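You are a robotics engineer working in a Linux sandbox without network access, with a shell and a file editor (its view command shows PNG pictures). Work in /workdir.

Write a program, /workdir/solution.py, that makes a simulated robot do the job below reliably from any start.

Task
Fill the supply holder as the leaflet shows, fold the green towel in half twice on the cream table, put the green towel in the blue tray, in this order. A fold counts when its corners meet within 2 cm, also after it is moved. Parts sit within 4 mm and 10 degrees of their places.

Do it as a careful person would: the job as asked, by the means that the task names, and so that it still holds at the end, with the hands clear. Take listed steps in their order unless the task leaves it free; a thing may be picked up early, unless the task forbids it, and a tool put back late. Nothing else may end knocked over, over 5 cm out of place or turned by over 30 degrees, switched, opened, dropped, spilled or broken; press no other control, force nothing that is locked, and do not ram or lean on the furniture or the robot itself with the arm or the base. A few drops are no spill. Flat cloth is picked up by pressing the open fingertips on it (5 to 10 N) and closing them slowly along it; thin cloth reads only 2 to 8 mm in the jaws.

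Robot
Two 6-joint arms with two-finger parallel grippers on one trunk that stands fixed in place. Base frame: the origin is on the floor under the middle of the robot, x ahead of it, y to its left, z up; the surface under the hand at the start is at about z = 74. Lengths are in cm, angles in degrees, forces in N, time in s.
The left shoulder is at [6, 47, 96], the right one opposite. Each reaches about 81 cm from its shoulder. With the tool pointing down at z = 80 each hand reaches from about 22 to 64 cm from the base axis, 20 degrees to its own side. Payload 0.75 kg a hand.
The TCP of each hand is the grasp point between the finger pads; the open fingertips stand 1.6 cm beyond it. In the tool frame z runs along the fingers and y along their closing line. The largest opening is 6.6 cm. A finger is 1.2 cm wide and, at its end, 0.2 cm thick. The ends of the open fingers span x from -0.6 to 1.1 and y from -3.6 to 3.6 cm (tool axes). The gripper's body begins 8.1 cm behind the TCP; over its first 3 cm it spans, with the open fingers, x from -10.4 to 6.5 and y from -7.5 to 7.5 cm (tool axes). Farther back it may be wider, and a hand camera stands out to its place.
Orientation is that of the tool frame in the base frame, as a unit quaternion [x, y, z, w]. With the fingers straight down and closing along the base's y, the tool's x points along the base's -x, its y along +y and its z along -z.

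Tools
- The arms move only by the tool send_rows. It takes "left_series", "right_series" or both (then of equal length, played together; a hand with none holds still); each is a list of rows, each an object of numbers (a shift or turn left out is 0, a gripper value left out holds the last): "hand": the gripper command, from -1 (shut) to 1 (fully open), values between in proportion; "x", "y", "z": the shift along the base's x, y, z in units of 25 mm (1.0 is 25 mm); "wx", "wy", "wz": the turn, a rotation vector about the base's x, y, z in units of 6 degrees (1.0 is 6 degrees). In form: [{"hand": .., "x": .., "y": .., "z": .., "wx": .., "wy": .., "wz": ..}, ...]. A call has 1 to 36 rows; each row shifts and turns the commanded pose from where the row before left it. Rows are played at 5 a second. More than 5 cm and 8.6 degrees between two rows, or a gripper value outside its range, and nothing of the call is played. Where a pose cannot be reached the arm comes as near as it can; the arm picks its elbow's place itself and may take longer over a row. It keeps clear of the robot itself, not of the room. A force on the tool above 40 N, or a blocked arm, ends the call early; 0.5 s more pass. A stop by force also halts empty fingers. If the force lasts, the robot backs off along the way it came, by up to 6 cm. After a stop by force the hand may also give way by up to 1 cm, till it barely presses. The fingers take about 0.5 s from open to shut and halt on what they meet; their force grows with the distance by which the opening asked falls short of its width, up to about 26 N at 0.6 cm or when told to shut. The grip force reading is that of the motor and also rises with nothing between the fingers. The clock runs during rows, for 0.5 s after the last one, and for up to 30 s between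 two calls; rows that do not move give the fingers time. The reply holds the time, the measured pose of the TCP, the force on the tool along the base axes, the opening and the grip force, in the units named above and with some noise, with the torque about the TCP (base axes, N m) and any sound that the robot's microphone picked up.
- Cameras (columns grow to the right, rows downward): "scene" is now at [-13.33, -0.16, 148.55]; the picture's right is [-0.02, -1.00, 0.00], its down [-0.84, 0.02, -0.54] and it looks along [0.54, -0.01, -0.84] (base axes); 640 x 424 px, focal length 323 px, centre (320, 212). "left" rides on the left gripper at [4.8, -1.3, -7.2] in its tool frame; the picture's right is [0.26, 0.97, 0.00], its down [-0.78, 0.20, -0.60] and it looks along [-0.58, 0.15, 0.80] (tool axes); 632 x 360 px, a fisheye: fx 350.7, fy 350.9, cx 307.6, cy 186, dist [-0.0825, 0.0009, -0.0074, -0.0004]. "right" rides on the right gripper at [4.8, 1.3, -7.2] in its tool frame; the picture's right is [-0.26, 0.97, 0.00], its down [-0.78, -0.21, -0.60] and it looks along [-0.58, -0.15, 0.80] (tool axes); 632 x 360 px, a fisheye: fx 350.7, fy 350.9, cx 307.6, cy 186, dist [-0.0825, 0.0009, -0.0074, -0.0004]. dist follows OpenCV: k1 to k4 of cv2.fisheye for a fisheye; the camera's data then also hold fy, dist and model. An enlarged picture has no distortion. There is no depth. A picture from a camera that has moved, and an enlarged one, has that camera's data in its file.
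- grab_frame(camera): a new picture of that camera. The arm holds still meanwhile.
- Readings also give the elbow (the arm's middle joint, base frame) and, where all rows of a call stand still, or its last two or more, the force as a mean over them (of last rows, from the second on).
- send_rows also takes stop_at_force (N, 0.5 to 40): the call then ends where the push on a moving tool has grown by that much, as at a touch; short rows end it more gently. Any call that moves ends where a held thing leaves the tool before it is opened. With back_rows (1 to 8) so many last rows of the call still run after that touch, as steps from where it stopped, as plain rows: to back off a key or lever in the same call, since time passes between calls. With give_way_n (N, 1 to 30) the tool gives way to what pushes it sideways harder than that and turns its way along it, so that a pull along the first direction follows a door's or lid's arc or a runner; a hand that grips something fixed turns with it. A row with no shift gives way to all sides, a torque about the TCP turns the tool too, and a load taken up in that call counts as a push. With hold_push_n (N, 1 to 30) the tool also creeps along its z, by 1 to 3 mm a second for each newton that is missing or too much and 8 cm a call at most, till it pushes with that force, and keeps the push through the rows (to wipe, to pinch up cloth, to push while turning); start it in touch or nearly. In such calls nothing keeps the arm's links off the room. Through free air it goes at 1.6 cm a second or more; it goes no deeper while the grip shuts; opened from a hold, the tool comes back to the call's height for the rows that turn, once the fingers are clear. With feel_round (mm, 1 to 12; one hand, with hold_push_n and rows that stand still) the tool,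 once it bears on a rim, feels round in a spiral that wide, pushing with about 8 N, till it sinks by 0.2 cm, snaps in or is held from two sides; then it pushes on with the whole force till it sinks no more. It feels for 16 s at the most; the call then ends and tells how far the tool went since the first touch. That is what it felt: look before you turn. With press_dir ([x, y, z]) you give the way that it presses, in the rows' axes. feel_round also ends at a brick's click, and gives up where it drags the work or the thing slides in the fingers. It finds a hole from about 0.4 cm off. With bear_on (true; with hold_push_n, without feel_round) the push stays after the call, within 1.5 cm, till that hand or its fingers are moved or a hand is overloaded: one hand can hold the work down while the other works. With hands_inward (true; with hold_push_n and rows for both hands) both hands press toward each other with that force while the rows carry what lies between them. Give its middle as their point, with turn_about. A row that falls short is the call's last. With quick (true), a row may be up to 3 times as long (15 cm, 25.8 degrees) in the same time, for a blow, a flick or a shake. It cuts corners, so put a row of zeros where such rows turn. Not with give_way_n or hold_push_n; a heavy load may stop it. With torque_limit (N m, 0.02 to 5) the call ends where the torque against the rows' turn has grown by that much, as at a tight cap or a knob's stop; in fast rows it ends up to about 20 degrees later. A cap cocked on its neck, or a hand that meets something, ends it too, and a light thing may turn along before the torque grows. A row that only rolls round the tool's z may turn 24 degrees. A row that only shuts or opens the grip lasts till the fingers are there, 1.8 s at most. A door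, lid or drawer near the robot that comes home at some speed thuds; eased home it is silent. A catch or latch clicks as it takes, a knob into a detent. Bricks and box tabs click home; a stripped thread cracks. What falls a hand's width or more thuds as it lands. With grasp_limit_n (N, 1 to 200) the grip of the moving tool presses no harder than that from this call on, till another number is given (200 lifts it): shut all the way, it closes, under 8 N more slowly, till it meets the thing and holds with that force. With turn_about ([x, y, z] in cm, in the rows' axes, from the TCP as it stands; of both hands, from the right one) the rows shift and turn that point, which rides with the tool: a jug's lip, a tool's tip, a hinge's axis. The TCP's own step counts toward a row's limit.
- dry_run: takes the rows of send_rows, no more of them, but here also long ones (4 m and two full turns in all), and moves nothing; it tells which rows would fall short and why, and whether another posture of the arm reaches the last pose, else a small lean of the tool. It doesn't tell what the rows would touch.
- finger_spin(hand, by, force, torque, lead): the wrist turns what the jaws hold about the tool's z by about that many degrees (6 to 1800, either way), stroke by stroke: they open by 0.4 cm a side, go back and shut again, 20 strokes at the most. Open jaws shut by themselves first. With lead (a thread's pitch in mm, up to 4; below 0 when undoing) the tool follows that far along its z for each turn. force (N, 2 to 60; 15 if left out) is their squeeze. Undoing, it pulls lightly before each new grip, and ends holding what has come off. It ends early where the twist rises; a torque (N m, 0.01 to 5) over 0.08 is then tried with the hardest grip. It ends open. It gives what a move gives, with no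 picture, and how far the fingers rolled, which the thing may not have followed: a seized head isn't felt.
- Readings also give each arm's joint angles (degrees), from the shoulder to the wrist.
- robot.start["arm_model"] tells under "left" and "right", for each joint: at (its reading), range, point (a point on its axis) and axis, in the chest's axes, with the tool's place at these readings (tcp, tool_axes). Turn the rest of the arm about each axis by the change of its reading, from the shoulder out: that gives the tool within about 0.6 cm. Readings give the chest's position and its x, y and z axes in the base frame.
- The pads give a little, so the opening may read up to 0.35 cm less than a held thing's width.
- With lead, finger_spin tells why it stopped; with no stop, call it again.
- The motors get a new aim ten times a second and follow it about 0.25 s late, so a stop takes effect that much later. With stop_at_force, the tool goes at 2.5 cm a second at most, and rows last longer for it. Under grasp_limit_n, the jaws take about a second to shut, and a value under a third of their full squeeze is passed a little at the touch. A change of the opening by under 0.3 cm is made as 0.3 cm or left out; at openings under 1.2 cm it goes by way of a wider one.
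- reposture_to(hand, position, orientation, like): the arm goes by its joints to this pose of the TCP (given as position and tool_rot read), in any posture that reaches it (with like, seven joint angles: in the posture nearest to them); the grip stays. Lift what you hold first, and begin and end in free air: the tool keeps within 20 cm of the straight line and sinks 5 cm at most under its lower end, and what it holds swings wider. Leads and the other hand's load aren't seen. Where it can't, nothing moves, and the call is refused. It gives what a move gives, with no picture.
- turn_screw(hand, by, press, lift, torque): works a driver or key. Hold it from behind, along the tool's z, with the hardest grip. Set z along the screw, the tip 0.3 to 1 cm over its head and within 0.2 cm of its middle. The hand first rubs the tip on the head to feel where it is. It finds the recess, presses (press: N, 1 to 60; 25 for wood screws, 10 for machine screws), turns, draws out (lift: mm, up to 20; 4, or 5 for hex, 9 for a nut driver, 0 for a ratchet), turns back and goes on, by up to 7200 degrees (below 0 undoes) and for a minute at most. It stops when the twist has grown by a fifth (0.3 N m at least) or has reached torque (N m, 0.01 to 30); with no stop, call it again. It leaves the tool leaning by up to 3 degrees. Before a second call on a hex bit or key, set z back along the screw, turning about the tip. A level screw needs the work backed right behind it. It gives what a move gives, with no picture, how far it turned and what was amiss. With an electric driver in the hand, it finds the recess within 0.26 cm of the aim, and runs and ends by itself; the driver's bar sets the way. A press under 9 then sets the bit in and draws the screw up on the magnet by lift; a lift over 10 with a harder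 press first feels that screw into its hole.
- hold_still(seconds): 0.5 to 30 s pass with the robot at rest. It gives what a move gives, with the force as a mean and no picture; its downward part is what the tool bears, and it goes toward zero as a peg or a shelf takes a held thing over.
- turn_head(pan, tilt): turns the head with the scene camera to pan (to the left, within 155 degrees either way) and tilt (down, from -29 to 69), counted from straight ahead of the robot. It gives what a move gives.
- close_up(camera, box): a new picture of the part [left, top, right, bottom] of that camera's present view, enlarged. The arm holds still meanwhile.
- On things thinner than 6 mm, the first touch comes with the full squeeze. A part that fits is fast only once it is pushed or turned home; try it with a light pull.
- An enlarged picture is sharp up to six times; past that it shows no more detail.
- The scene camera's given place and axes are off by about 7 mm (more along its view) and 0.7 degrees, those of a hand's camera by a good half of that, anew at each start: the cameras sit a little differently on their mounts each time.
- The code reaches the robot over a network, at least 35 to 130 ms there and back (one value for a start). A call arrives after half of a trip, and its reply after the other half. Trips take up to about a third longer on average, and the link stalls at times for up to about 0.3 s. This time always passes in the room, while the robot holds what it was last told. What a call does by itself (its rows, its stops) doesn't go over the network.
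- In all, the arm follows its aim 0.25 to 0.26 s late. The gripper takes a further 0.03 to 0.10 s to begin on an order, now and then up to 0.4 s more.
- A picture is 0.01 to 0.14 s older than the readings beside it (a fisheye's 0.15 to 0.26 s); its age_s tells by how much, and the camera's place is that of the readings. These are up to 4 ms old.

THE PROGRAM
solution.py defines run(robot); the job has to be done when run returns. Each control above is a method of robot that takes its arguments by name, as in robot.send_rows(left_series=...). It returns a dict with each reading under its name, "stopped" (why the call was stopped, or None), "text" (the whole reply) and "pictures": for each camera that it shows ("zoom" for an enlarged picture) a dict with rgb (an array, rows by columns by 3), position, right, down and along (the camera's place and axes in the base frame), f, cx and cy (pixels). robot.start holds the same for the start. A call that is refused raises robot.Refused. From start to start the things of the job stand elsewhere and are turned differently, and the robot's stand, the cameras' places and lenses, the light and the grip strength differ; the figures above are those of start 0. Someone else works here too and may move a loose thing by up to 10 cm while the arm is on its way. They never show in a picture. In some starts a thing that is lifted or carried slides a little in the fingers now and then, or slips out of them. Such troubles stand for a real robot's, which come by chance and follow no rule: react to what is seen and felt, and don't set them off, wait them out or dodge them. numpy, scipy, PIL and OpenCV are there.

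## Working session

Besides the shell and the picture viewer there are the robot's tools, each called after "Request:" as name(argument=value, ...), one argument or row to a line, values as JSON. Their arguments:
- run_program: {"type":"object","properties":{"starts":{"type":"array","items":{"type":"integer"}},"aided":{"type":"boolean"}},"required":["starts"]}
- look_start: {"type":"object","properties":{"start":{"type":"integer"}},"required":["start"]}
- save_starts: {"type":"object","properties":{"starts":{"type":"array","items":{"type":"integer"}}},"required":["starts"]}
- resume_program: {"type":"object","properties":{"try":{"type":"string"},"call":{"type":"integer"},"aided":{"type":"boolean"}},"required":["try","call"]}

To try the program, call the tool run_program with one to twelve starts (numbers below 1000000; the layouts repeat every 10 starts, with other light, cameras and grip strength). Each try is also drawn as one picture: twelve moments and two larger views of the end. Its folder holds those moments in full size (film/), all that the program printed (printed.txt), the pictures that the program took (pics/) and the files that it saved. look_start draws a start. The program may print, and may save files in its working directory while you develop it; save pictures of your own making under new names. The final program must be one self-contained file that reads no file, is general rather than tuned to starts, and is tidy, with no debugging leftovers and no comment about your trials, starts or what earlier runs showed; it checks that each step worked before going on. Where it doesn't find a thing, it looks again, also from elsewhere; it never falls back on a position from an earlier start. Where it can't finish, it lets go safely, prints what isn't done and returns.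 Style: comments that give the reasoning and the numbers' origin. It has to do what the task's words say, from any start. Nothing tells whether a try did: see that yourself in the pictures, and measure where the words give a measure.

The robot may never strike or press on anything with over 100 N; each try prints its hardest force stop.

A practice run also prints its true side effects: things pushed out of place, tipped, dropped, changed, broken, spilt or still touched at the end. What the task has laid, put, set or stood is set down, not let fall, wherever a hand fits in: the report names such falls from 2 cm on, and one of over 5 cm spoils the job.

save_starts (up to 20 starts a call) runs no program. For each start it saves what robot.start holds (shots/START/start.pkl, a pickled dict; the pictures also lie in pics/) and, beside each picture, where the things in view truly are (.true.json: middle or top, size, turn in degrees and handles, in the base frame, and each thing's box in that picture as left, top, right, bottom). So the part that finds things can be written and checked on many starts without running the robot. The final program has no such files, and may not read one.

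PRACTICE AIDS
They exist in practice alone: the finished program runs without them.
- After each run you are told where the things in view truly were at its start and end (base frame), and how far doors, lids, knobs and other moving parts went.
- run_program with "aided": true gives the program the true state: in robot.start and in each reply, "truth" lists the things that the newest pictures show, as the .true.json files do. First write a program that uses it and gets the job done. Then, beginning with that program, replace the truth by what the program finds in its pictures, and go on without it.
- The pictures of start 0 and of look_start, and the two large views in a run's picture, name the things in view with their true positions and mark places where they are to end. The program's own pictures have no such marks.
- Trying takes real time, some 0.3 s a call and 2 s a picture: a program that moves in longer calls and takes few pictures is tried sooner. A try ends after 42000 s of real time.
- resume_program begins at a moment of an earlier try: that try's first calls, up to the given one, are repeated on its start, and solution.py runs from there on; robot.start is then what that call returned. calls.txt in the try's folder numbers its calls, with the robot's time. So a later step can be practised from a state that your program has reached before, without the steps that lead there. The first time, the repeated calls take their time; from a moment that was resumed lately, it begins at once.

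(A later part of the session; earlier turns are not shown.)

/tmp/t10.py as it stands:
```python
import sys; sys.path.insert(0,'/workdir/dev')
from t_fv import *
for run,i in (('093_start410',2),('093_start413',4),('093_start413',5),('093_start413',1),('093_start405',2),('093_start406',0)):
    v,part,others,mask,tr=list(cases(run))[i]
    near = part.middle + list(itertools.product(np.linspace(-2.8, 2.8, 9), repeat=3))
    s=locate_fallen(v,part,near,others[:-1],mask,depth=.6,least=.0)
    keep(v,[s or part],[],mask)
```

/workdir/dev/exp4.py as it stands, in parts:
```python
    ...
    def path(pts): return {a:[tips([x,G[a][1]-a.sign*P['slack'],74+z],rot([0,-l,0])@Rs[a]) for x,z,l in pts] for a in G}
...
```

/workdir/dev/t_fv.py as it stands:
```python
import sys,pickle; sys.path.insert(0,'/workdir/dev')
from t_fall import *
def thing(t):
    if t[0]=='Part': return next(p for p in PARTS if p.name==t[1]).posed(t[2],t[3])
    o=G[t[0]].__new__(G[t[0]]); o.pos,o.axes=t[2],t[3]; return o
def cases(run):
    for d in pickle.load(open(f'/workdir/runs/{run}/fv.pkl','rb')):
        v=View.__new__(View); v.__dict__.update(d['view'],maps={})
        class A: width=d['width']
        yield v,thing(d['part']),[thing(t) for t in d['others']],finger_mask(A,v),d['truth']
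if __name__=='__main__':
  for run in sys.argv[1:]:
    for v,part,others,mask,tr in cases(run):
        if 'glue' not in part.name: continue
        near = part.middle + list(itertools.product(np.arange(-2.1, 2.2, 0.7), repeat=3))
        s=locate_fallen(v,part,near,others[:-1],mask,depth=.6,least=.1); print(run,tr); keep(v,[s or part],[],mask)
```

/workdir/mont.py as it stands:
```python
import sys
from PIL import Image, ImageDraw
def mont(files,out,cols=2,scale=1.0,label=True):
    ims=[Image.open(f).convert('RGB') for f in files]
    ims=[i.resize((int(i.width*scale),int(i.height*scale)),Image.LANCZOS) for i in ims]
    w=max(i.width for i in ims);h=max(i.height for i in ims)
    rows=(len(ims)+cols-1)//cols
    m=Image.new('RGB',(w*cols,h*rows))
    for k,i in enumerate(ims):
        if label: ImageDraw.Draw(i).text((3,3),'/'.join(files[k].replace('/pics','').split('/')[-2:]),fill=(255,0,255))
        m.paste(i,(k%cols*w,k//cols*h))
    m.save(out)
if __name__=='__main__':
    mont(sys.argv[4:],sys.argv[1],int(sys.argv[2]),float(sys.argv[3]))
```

```bash
cd /workdir && python3 -c "
from mont import mont
import glob
d='runs/111_start662/pics/'
fs=[d+'%d_zoom.png'%n for n in (288,290,300,302,319,327,339,347,360,371,379,398)]
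import os
print([os.path.exists(f) for f in fs])
mont([f for f in fs if os.path.exists(f)],'/tmp/m.jpg',4,0.75)
"; cat src/90_main.py
```

```text
[True, True, True, True, True, True, True, True, True, True, True, True]

# ---------------------------------------------------------------- the job

def survey(rig):
    """Clear the view, correct the scene camera, and find what stays put: holder, leaflet and table edge."""
    rig.park()
    rig.aim_head(*HEAD_VIEWS[0])
    overview = rig.zoom(OVERVIEW)
    holder, tray = look_for(rig, find_holder, "the holder", overview), look_for(rig, find_tray, "the tray", overview)
    holder = level_scene(rig, holder, tray, overview.pos)[0]
    overview = overview.moved(rig.scene_error, SCENE_PIVOT)
    seats, leaflet = look_for(rig, find_leaflet, "the leaflet", overview)
    table_edge = look_for(rig, find_table_edge, "the table's edge", overview)
    return Filler(rig, holder, leaflet, seats, table_edge), Folder(rig, table_edge, tray)


def run(robot):
    rig = Rig(robot)
    to_do = ["fill the holder", "fold the towel once", "fold it again", "put it in the tray"]
    try:
        filler, folder = survey(rig)
        persist(rig, filler.calibrate)
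        if not SKIP_FILL: #DEV
            filler.fill()
        to_do.pop(0)
        persist(rig, folder.first_fold)
        to_do.pop(0)
        folder.smooth_crease()
        persist(rig, folder.second_fold)
        to_do.pop(0)
        folder.transfer()
        folder.check_stowed()
        print("All done.")
    except (Trouble, robot.Refused) as trouble:
        log('TROUBLE',trouble) #DEV
        rig.withdraw()
        print(f"Stopped: {trouble}. Not done: {'; '.join(to_do)}.")
```

View /tmp/m.jpg

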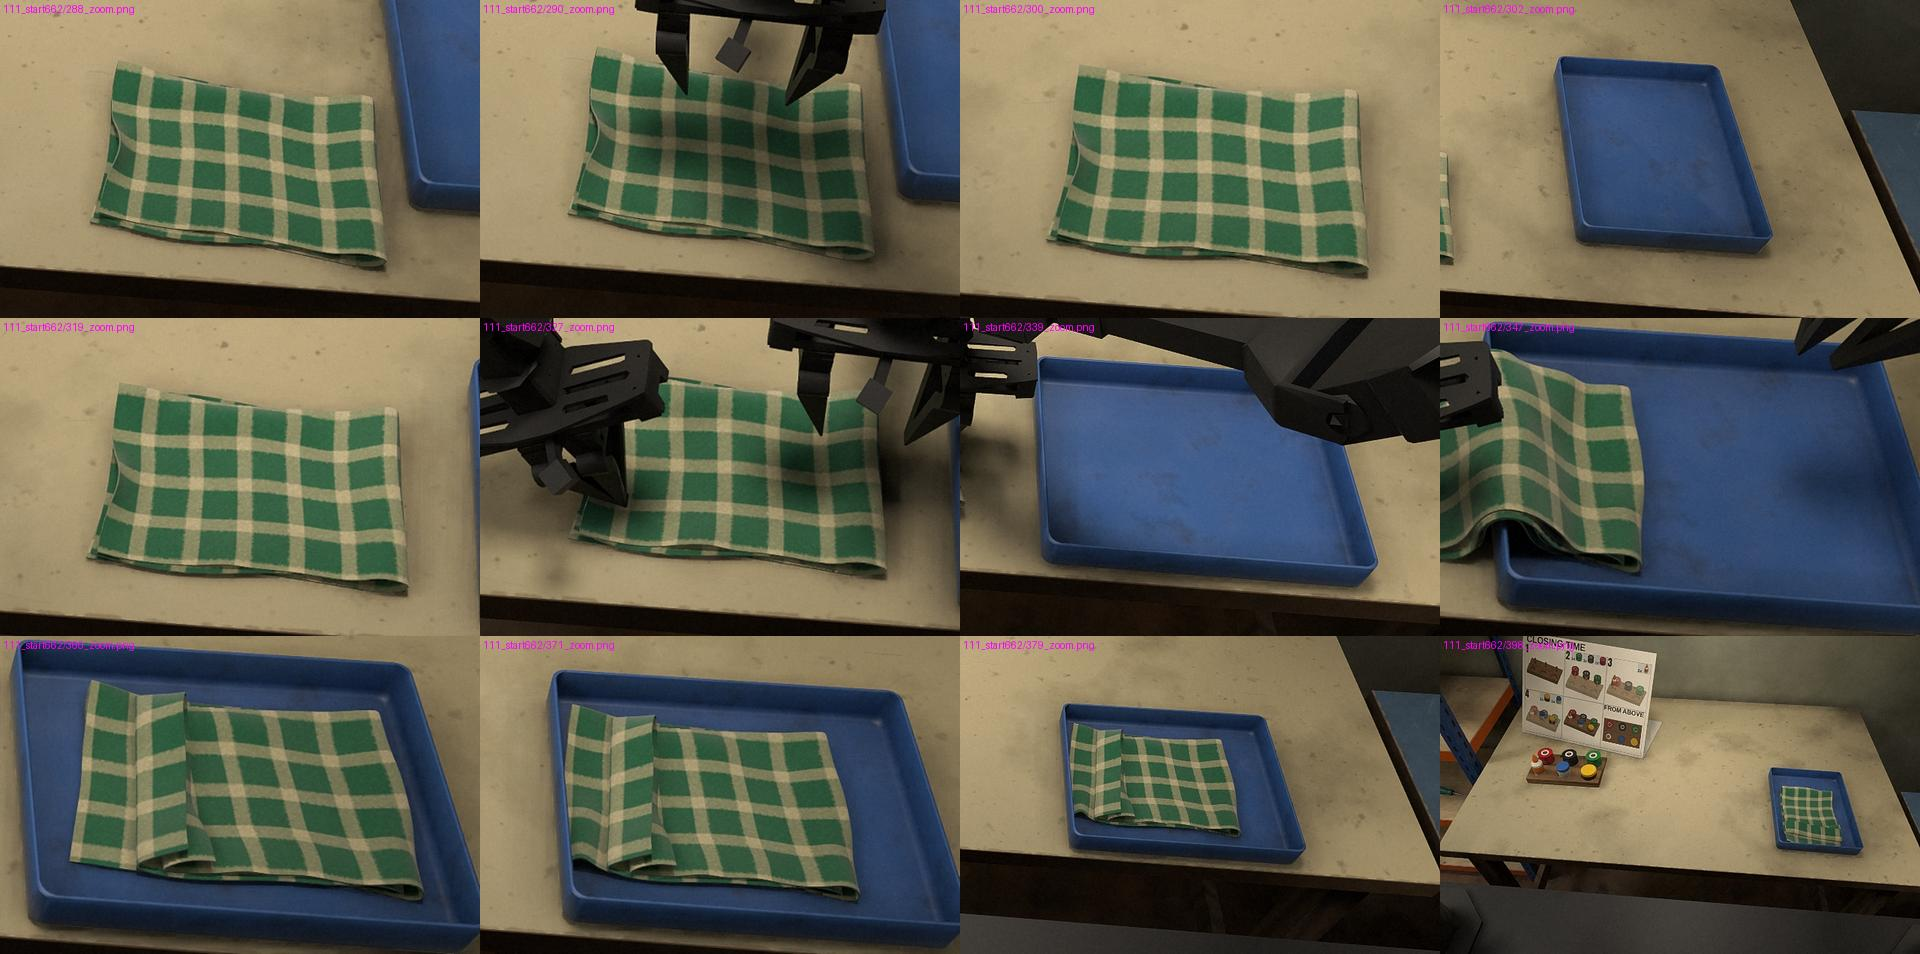

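```bash
cd /workdir && python3 -c "
from mont import mont
import glob,os
fs=['runs/111_start652/pics/%d_zoom.png'%n for n in (283,314,339,352,363,390)]+['runs/111_start657/pics/%d_zoom.png'%n for n in (338,369,394,407,418,429)]
print([os.path.exists(f) for f in fs])
mont([f for f in fs if os.path.exists(f)],'/tmp/m.jpg',3,1.0)
"; sed -n '340,372p' runs/111_start662/calls.txt | cut -c1-220; ls runs/111_start662 runs/111_start662/film
```

```text
[True, True, True, True, True, True, True, True, True, True, True, True]
340 494.4 s hold_still
341 494.6 s grab_frame
342 494.7 s close_up
343 496.4 s send_rows
344 497.9 s send_rows
345 502.9 s send_rows
346 504.4 s send_rows
347 507.8 s send_rows
348 507.9 s close_up
349 508.1 s close_up
350 510.2 s send_rows
351 510.3 s close_up
352 510.5 s close_up
353 510.9 s close_up
354 511.1 s close_up
runs/111_start662:
calls.txt
film
film.png
pics
printed.txt
solution.py

runs/111_start662/film:
00_0s.png
01_23s.png
02_53s.png
03_76s.png
04_101s.png
05_126s.png
06_168s.png
07_210s.png
08_262s.png
09_325s.png
10_430s.png
11_511s.png
```

View /tmp/m.jpg

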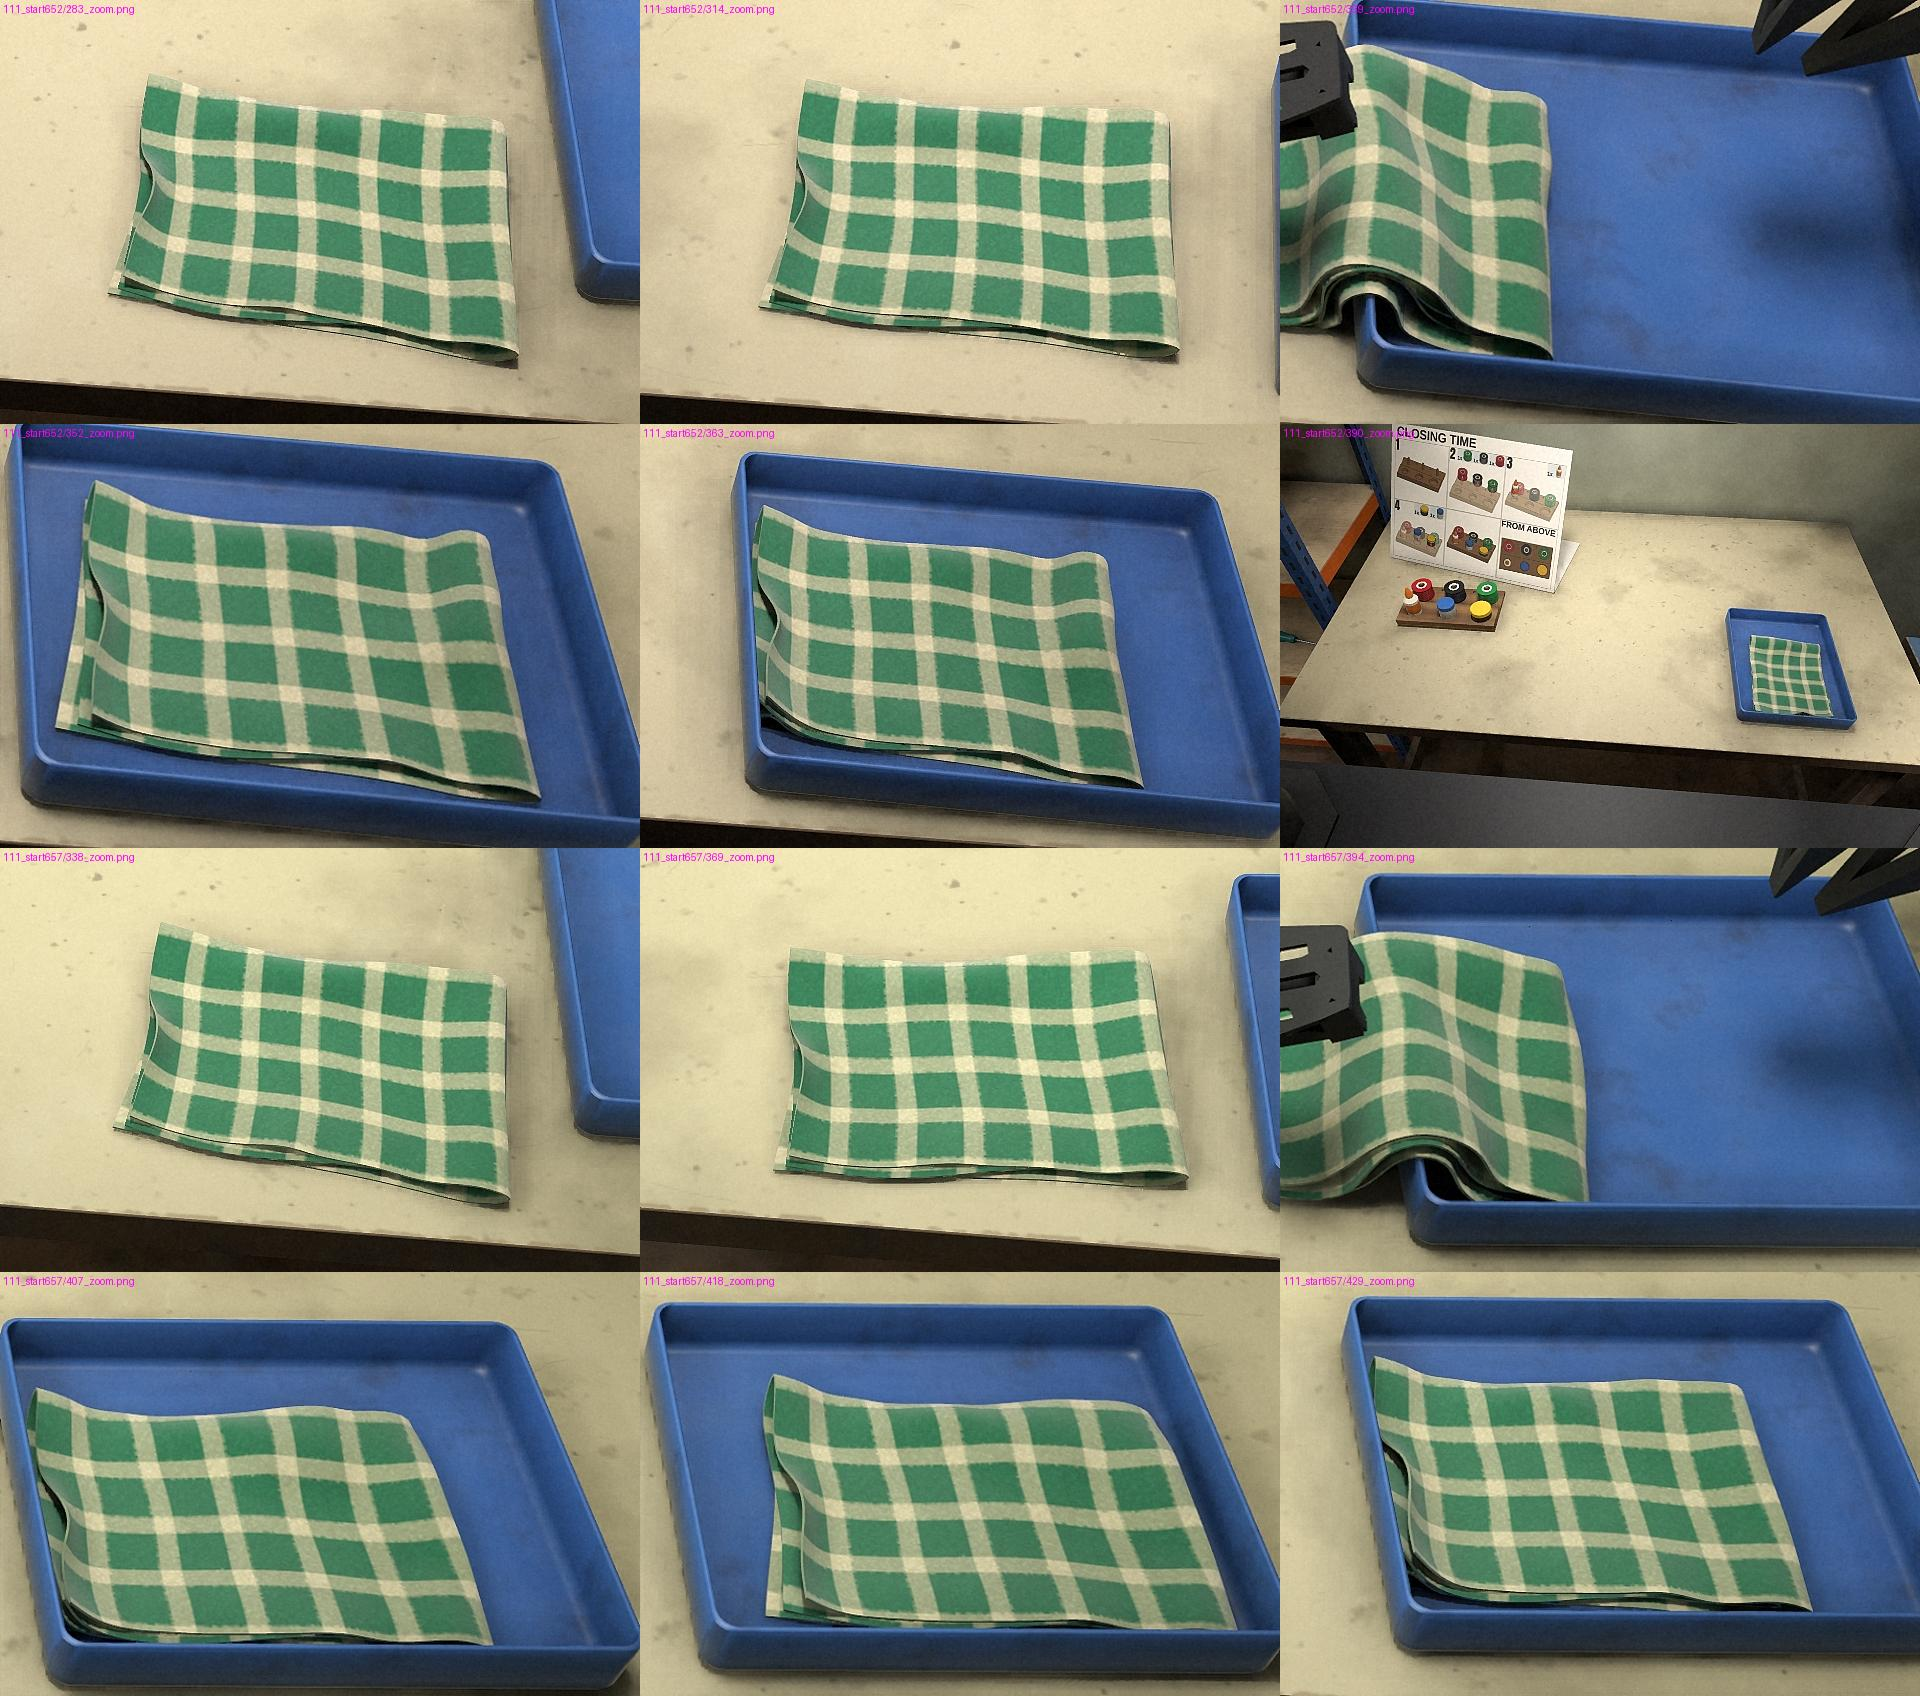

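```bash
cd /workdir && cat dev/t10.py && python3 dev/t10.py 109 | cut -c1-260; cat dev/exp62.py; cat dev/exp61.py; cat build.sh
```

```text
import glob,re,sys,numpy as np
def C(l):
    m=re.search(r'(\[[^\[\]]*\])\+(\[\[.*\]\]) max (\S+) top (\S+)',l); return (np.array(eval(m.group(2))),m.group(3),np.array(eval(m.group(1)))) if m else None
f=lambda c:' '.join('%4.1f'%v for v in c)
for n in sys.argv[1:]:
  for d in sorted(glob.glob(f'runs/{n}_*')):
    L=open(d+'/log.txt').read().split('\n'); g=lambda p,k=0:([l for l in L if p in l] or [''])[k]
    P=eval(g('VAR').split('VAR')[1]) if g('VAR') else {}
    num=lambda p:' '.join('%.1f'%float(x) for x in re.findall(r'-?\d+\.\d+',g(p,-1).split(p)[-1]))
    print(d[5:8],d[-3:],' '.join(f'{k}={v}' for k,v in P.items() if k not in('quick','slack','short','draw')),f"jig{sum('jiggled' in l for l in L)} end",num('  end '),'| ENDS',num('ENDS'),'| GAP',num('GAP'),'pat' if 'pat [' in g('   pat',-1) and L.index(g('   pat',-1))>L.index(g('GAP')) else 'NOPAT',[l[:80] for l in L if ('SETBACK' in l or 'TROUBLE' in l) and 'quick' not in l] or '')
    print('    ',' | '.join(f"{k[5:9]} {f(c[0][:,1 if 'END' not in k else 0])} x{c[0][1][0 if 'END' not in k else 1]:4.1f} z{c[0][1][2]:4.1f} ={c[1]}" for k in('SEEN folded twice','SNAP drawn','SNAP squared','SNAP patted','SNAP END') for c in [C(g(k,0 if 'SEEN' in k else -1))] if c))
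109 615 over=-0.4 back=0 in=4.5 jig0 end -11.3 | ENDS 3.5 23.4 2.6 | GAP 0.5 pat 
     fold  0.2 -0.3 -1.4 x 0.6 z 1.5 =1.9 | draw -0.5 -1.1 -0.6 x 0.4 z 1.4 =1.8 | squa -0.2 -0.8 -0.4 x 0.3 z 1.5 =1.7 | patt -0.2 -0.7 -0.4 x 0.4 z 1.1 =1.4 | END  0.1  0.7  0.4 x 0.3 z 1.1 =1.3
109 616 over=-0.4 back=1.5 in=4.0 jig1 end -11.8 | ENDS 2.7 22.5 2.1 | GAP 1.0 pat 
     fold -0.2 -0.6 -1.3 x 0.2 z 0.9 =1.3 | draw -0.4 -1.2 -0.7 x 0.1 z 1.2 =1.7 | squa -0.3 -1.1 -0.6 x 0.0 z 1.1 =1.6 | patt -0.3 -1.1 -0.6 x 0.0 z 1.1 =1.6 | END  0.5  1.3  0.8 x-0.1 z 1.1 =1.7
109 618 over=0.3 back=1.5 in=4.5 jig1 end -11.4 | ENDS 3.0 23.2 2.1 | GAP 0.4 pat 
     fold  0.2 -0.3 -1.2 x 0.0 z 0.9 =1.4 | draw -0.4 -1.5 -0.8 x-0.7 z 1.0 =1.9 | squa -0.2 -1.1 -0.4 x-0.8 z 1.0 =1.7 | patt -0.2 -1.1 -0.5 x-0.8 z 0.9 =1.7 | END  0.2  1.2  0.5 x-0.8 z 1.0 =1.8
109 619 over=-0.4 back=0 in=4.0 jig2 end -9.1 | ENDS 4.9 25.0 4.1 | GAP 0.4 pat 
     fold  0.3 -0.1 -1.2 x 0.5 z 1.3 =1.8 | draw -0.4 -1.5 -0.4 x 0.1 z 1.5 =2.1 | squa -0.2 -1.3 -0.3 x 0.0 z 1.6 =2.1 | patt -0.1 -1.1 -0.2 x 0.0 z 1.2 =1.7 | END  0.2  1.2  0.3 x-0.1 z 1.3 =1.8
109 620 over=0.3 back=0 in=4.0 jig1 end -10.0 | ENDS 4.2 24.2 3.2 | GAP 0.3 pat 
     fold -0.1 -0.5 -1.3 x 0.3 z 1.2 =1.5 | draw -0.5 -1.3 -0.6 x 0.1 z 1.3 =1.8 | squa  0.0 -0.5  0.0 x-0.1 z 1.4 =1.6 | patt  0.0 -0.4  0.0 x-0.1 z 1.2 =1.5 | END  0.0  0.3  0.0 x 0.0 z 1.3 =1.5
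109 621 over=0.3 back=0 in=4.5 jig0 end -11.8 | ENDS 2.9 22.4 1.8 | GAP 0.3 pat 
     fold -0.5 -0.8 -1.4 x 0.2 z 1.1 =1.4 | draw -0.8 -1.2 -0.2 x 0.1 z 1.1 =1.7 | squa  0.0 -0.2  0.0 x 0.0 z 1.2 =1.4 | patt  0.0 -0.2  0.0 x 0.0 z 1.0 =1.3 | END  0.0  0.3  0.0 x 0.0 z 1.1 =1.3
109 622 over=0.3 back=1.5 in=4.0 jig1 end -12.5 | ENDS 2.3 22.4 1.5 | GAP 0.2 pat 
     fold  0.4 -0.9 -1.5 x 0.5 z 0.9 =2.0 | draw -0.1 -1.5 -1.2 x 0.2 z 1.2 =1.9 | squa  0.0 -1.3 -0.9 x 0.1 z 1.4 =1.9 | patt  0.0 -1.1 -0.9 x 0.2 z 1.0 =1.6 | END  0.0  1.1  0.8 x 0.2 z 1.2 =1.6
109 623 over=-0.4 back=1.5 in=4.5 jig0 end -11.5 | ENDS 3.1 23.0 2.2 | GAP 0.6 pat 
     fold -0.1 -0.5 -1.3 x-0.2 z 0.6 =1.3 | draw -0.6 -1.5 -0.2 x-0.3 z 0.9 =1.9 | squa -0.5 -1.4 -0.1 x-0.4 z 0.9 =1.9 | patt -0.4 -1.3 -0.1 x-0.4 z 0.8 =1.8 | END  0.5  1.4  0.2 x-0.4 z 0.8 =1.8
109 624 over=0.3 back=1.5 in=4.5 jig1 end -10.9 | ENDS 3.7 23.5 2.4 | GAP 0.2 pat 
     fold -0.4 -0.9 -1.5 x-0.3 z 1.0 =1.5 | draw -0.7 -1.5 -0.9 x-0.3 z 1.3 =2.0 | squa -0.1 -0.9 -0.3 x-0.6 z 1.3 =1.8 | patt -0.1 -0.8 -0.3 x-0.6 z 1.1 =1.5 | END  0.0  0.7  0.2 x-0.6 z 1.2 =1.6
109 627 over=-0.4 back=0 in=4.5 jig1 end -12.6 | ENDS 3.1 22.8 1.8 | GAP 0.4 pat 
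     fold -0.5 -0.9 -1.3 x 0.2 z 1.1 =1.4 | draw -0.9 -1.4 -0.3 x-0.2 z 1.3 =2.0 | squa -0.1 -0.6  0.0 x-0.3 z 1.4 =1.7 | patt -0.1 -0.5  0.0 x-0.1 z 1.1 =1.5 | END  0.0  0.5  0.0 x-0.1 z 1.2 =1.4
109 628 over=0.3 back=0 in=4.0 jig0 end -12.5 | ENDS 1.1 19.7 0.3 | GAP 0.3 pat 
     fold -0.2 -0.6 -1.3 x-0.1 z 0.8 =1.3 | draw -0.3 -0.5  0.0 x 0.0 z-0.2 =0.7 | squa  0.0 -0.2  0.0 x 0.0 z 0.0 =0.7 | patt -0.2 -0.3  0.0 x 0.0 z 0.0 =0.8 | END  0.1  0.2  0.0 x-0.1 z 0.1 =0.7
109 637 over=0.3 back=0 in=4.0 jig0 end -11.6 | ENDS 2.7 23.2 2.0 | GAP 0.8 pat 
     fold -0.6 -1.0 -1.5 x-0.2 z 1.0 =1.5 | draw -0.6 -2.0 -1.1 x-0.5 z 1.4 =2.5 | squa  0.0 -1.0 -0.2 x-0.2 z 2.2 =2.5 | patt  0.0 -0.7  0.0 x-0.2 z 1.7 =2.1 | END  0.0  0.8  0.1 x-0.2 z 1.9 =2.2
_run=run
def record(*a,**k): pass
def run(robot):
    log('VAR',P)
    cloth_only(); return _run(robot)
_run=run
def record(*a,**k): pass
def run(robot):
    P.update(draw(robot,over=[-0.4,0.3],back=[0,1.5],**{'in':[4.0,4.5]}),short=3.45,draw=26.3)
    log('VAR',P)
    cloth_only(); return _run(robot)
#!/bin/bash
# build.sh final | [CAL=file.pkl] build.sh [extra dev files...]: concatenates the sources into solution.py
cd /workdir
if [ "$1" = final ]; then cat src/*.py | python3 -c "
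import sys
ded=None
for l in sys.stdin:
    ind=len(l)-len(l.lstrip())
    if l.rstrip().endswith('#DEV'):
        if l.split('#DEV')[0].rstrip().endswith(':'): ded=ind
        continue
    if ded is not None and l.strip() and ind>ded: l=l[4:]
    else: ded=None
    sys.stdout.write(l)" > solution.py
else cat src/*.py dev/devlib.py "$@" > solution.py; fi
if [ -n "$CAL" ]; then echo "CAL='$(base64 -w0 $CAL)'" >> solution.py; fi
python3 -c "import ast;ast.parse(open('solution.py').read())"
```

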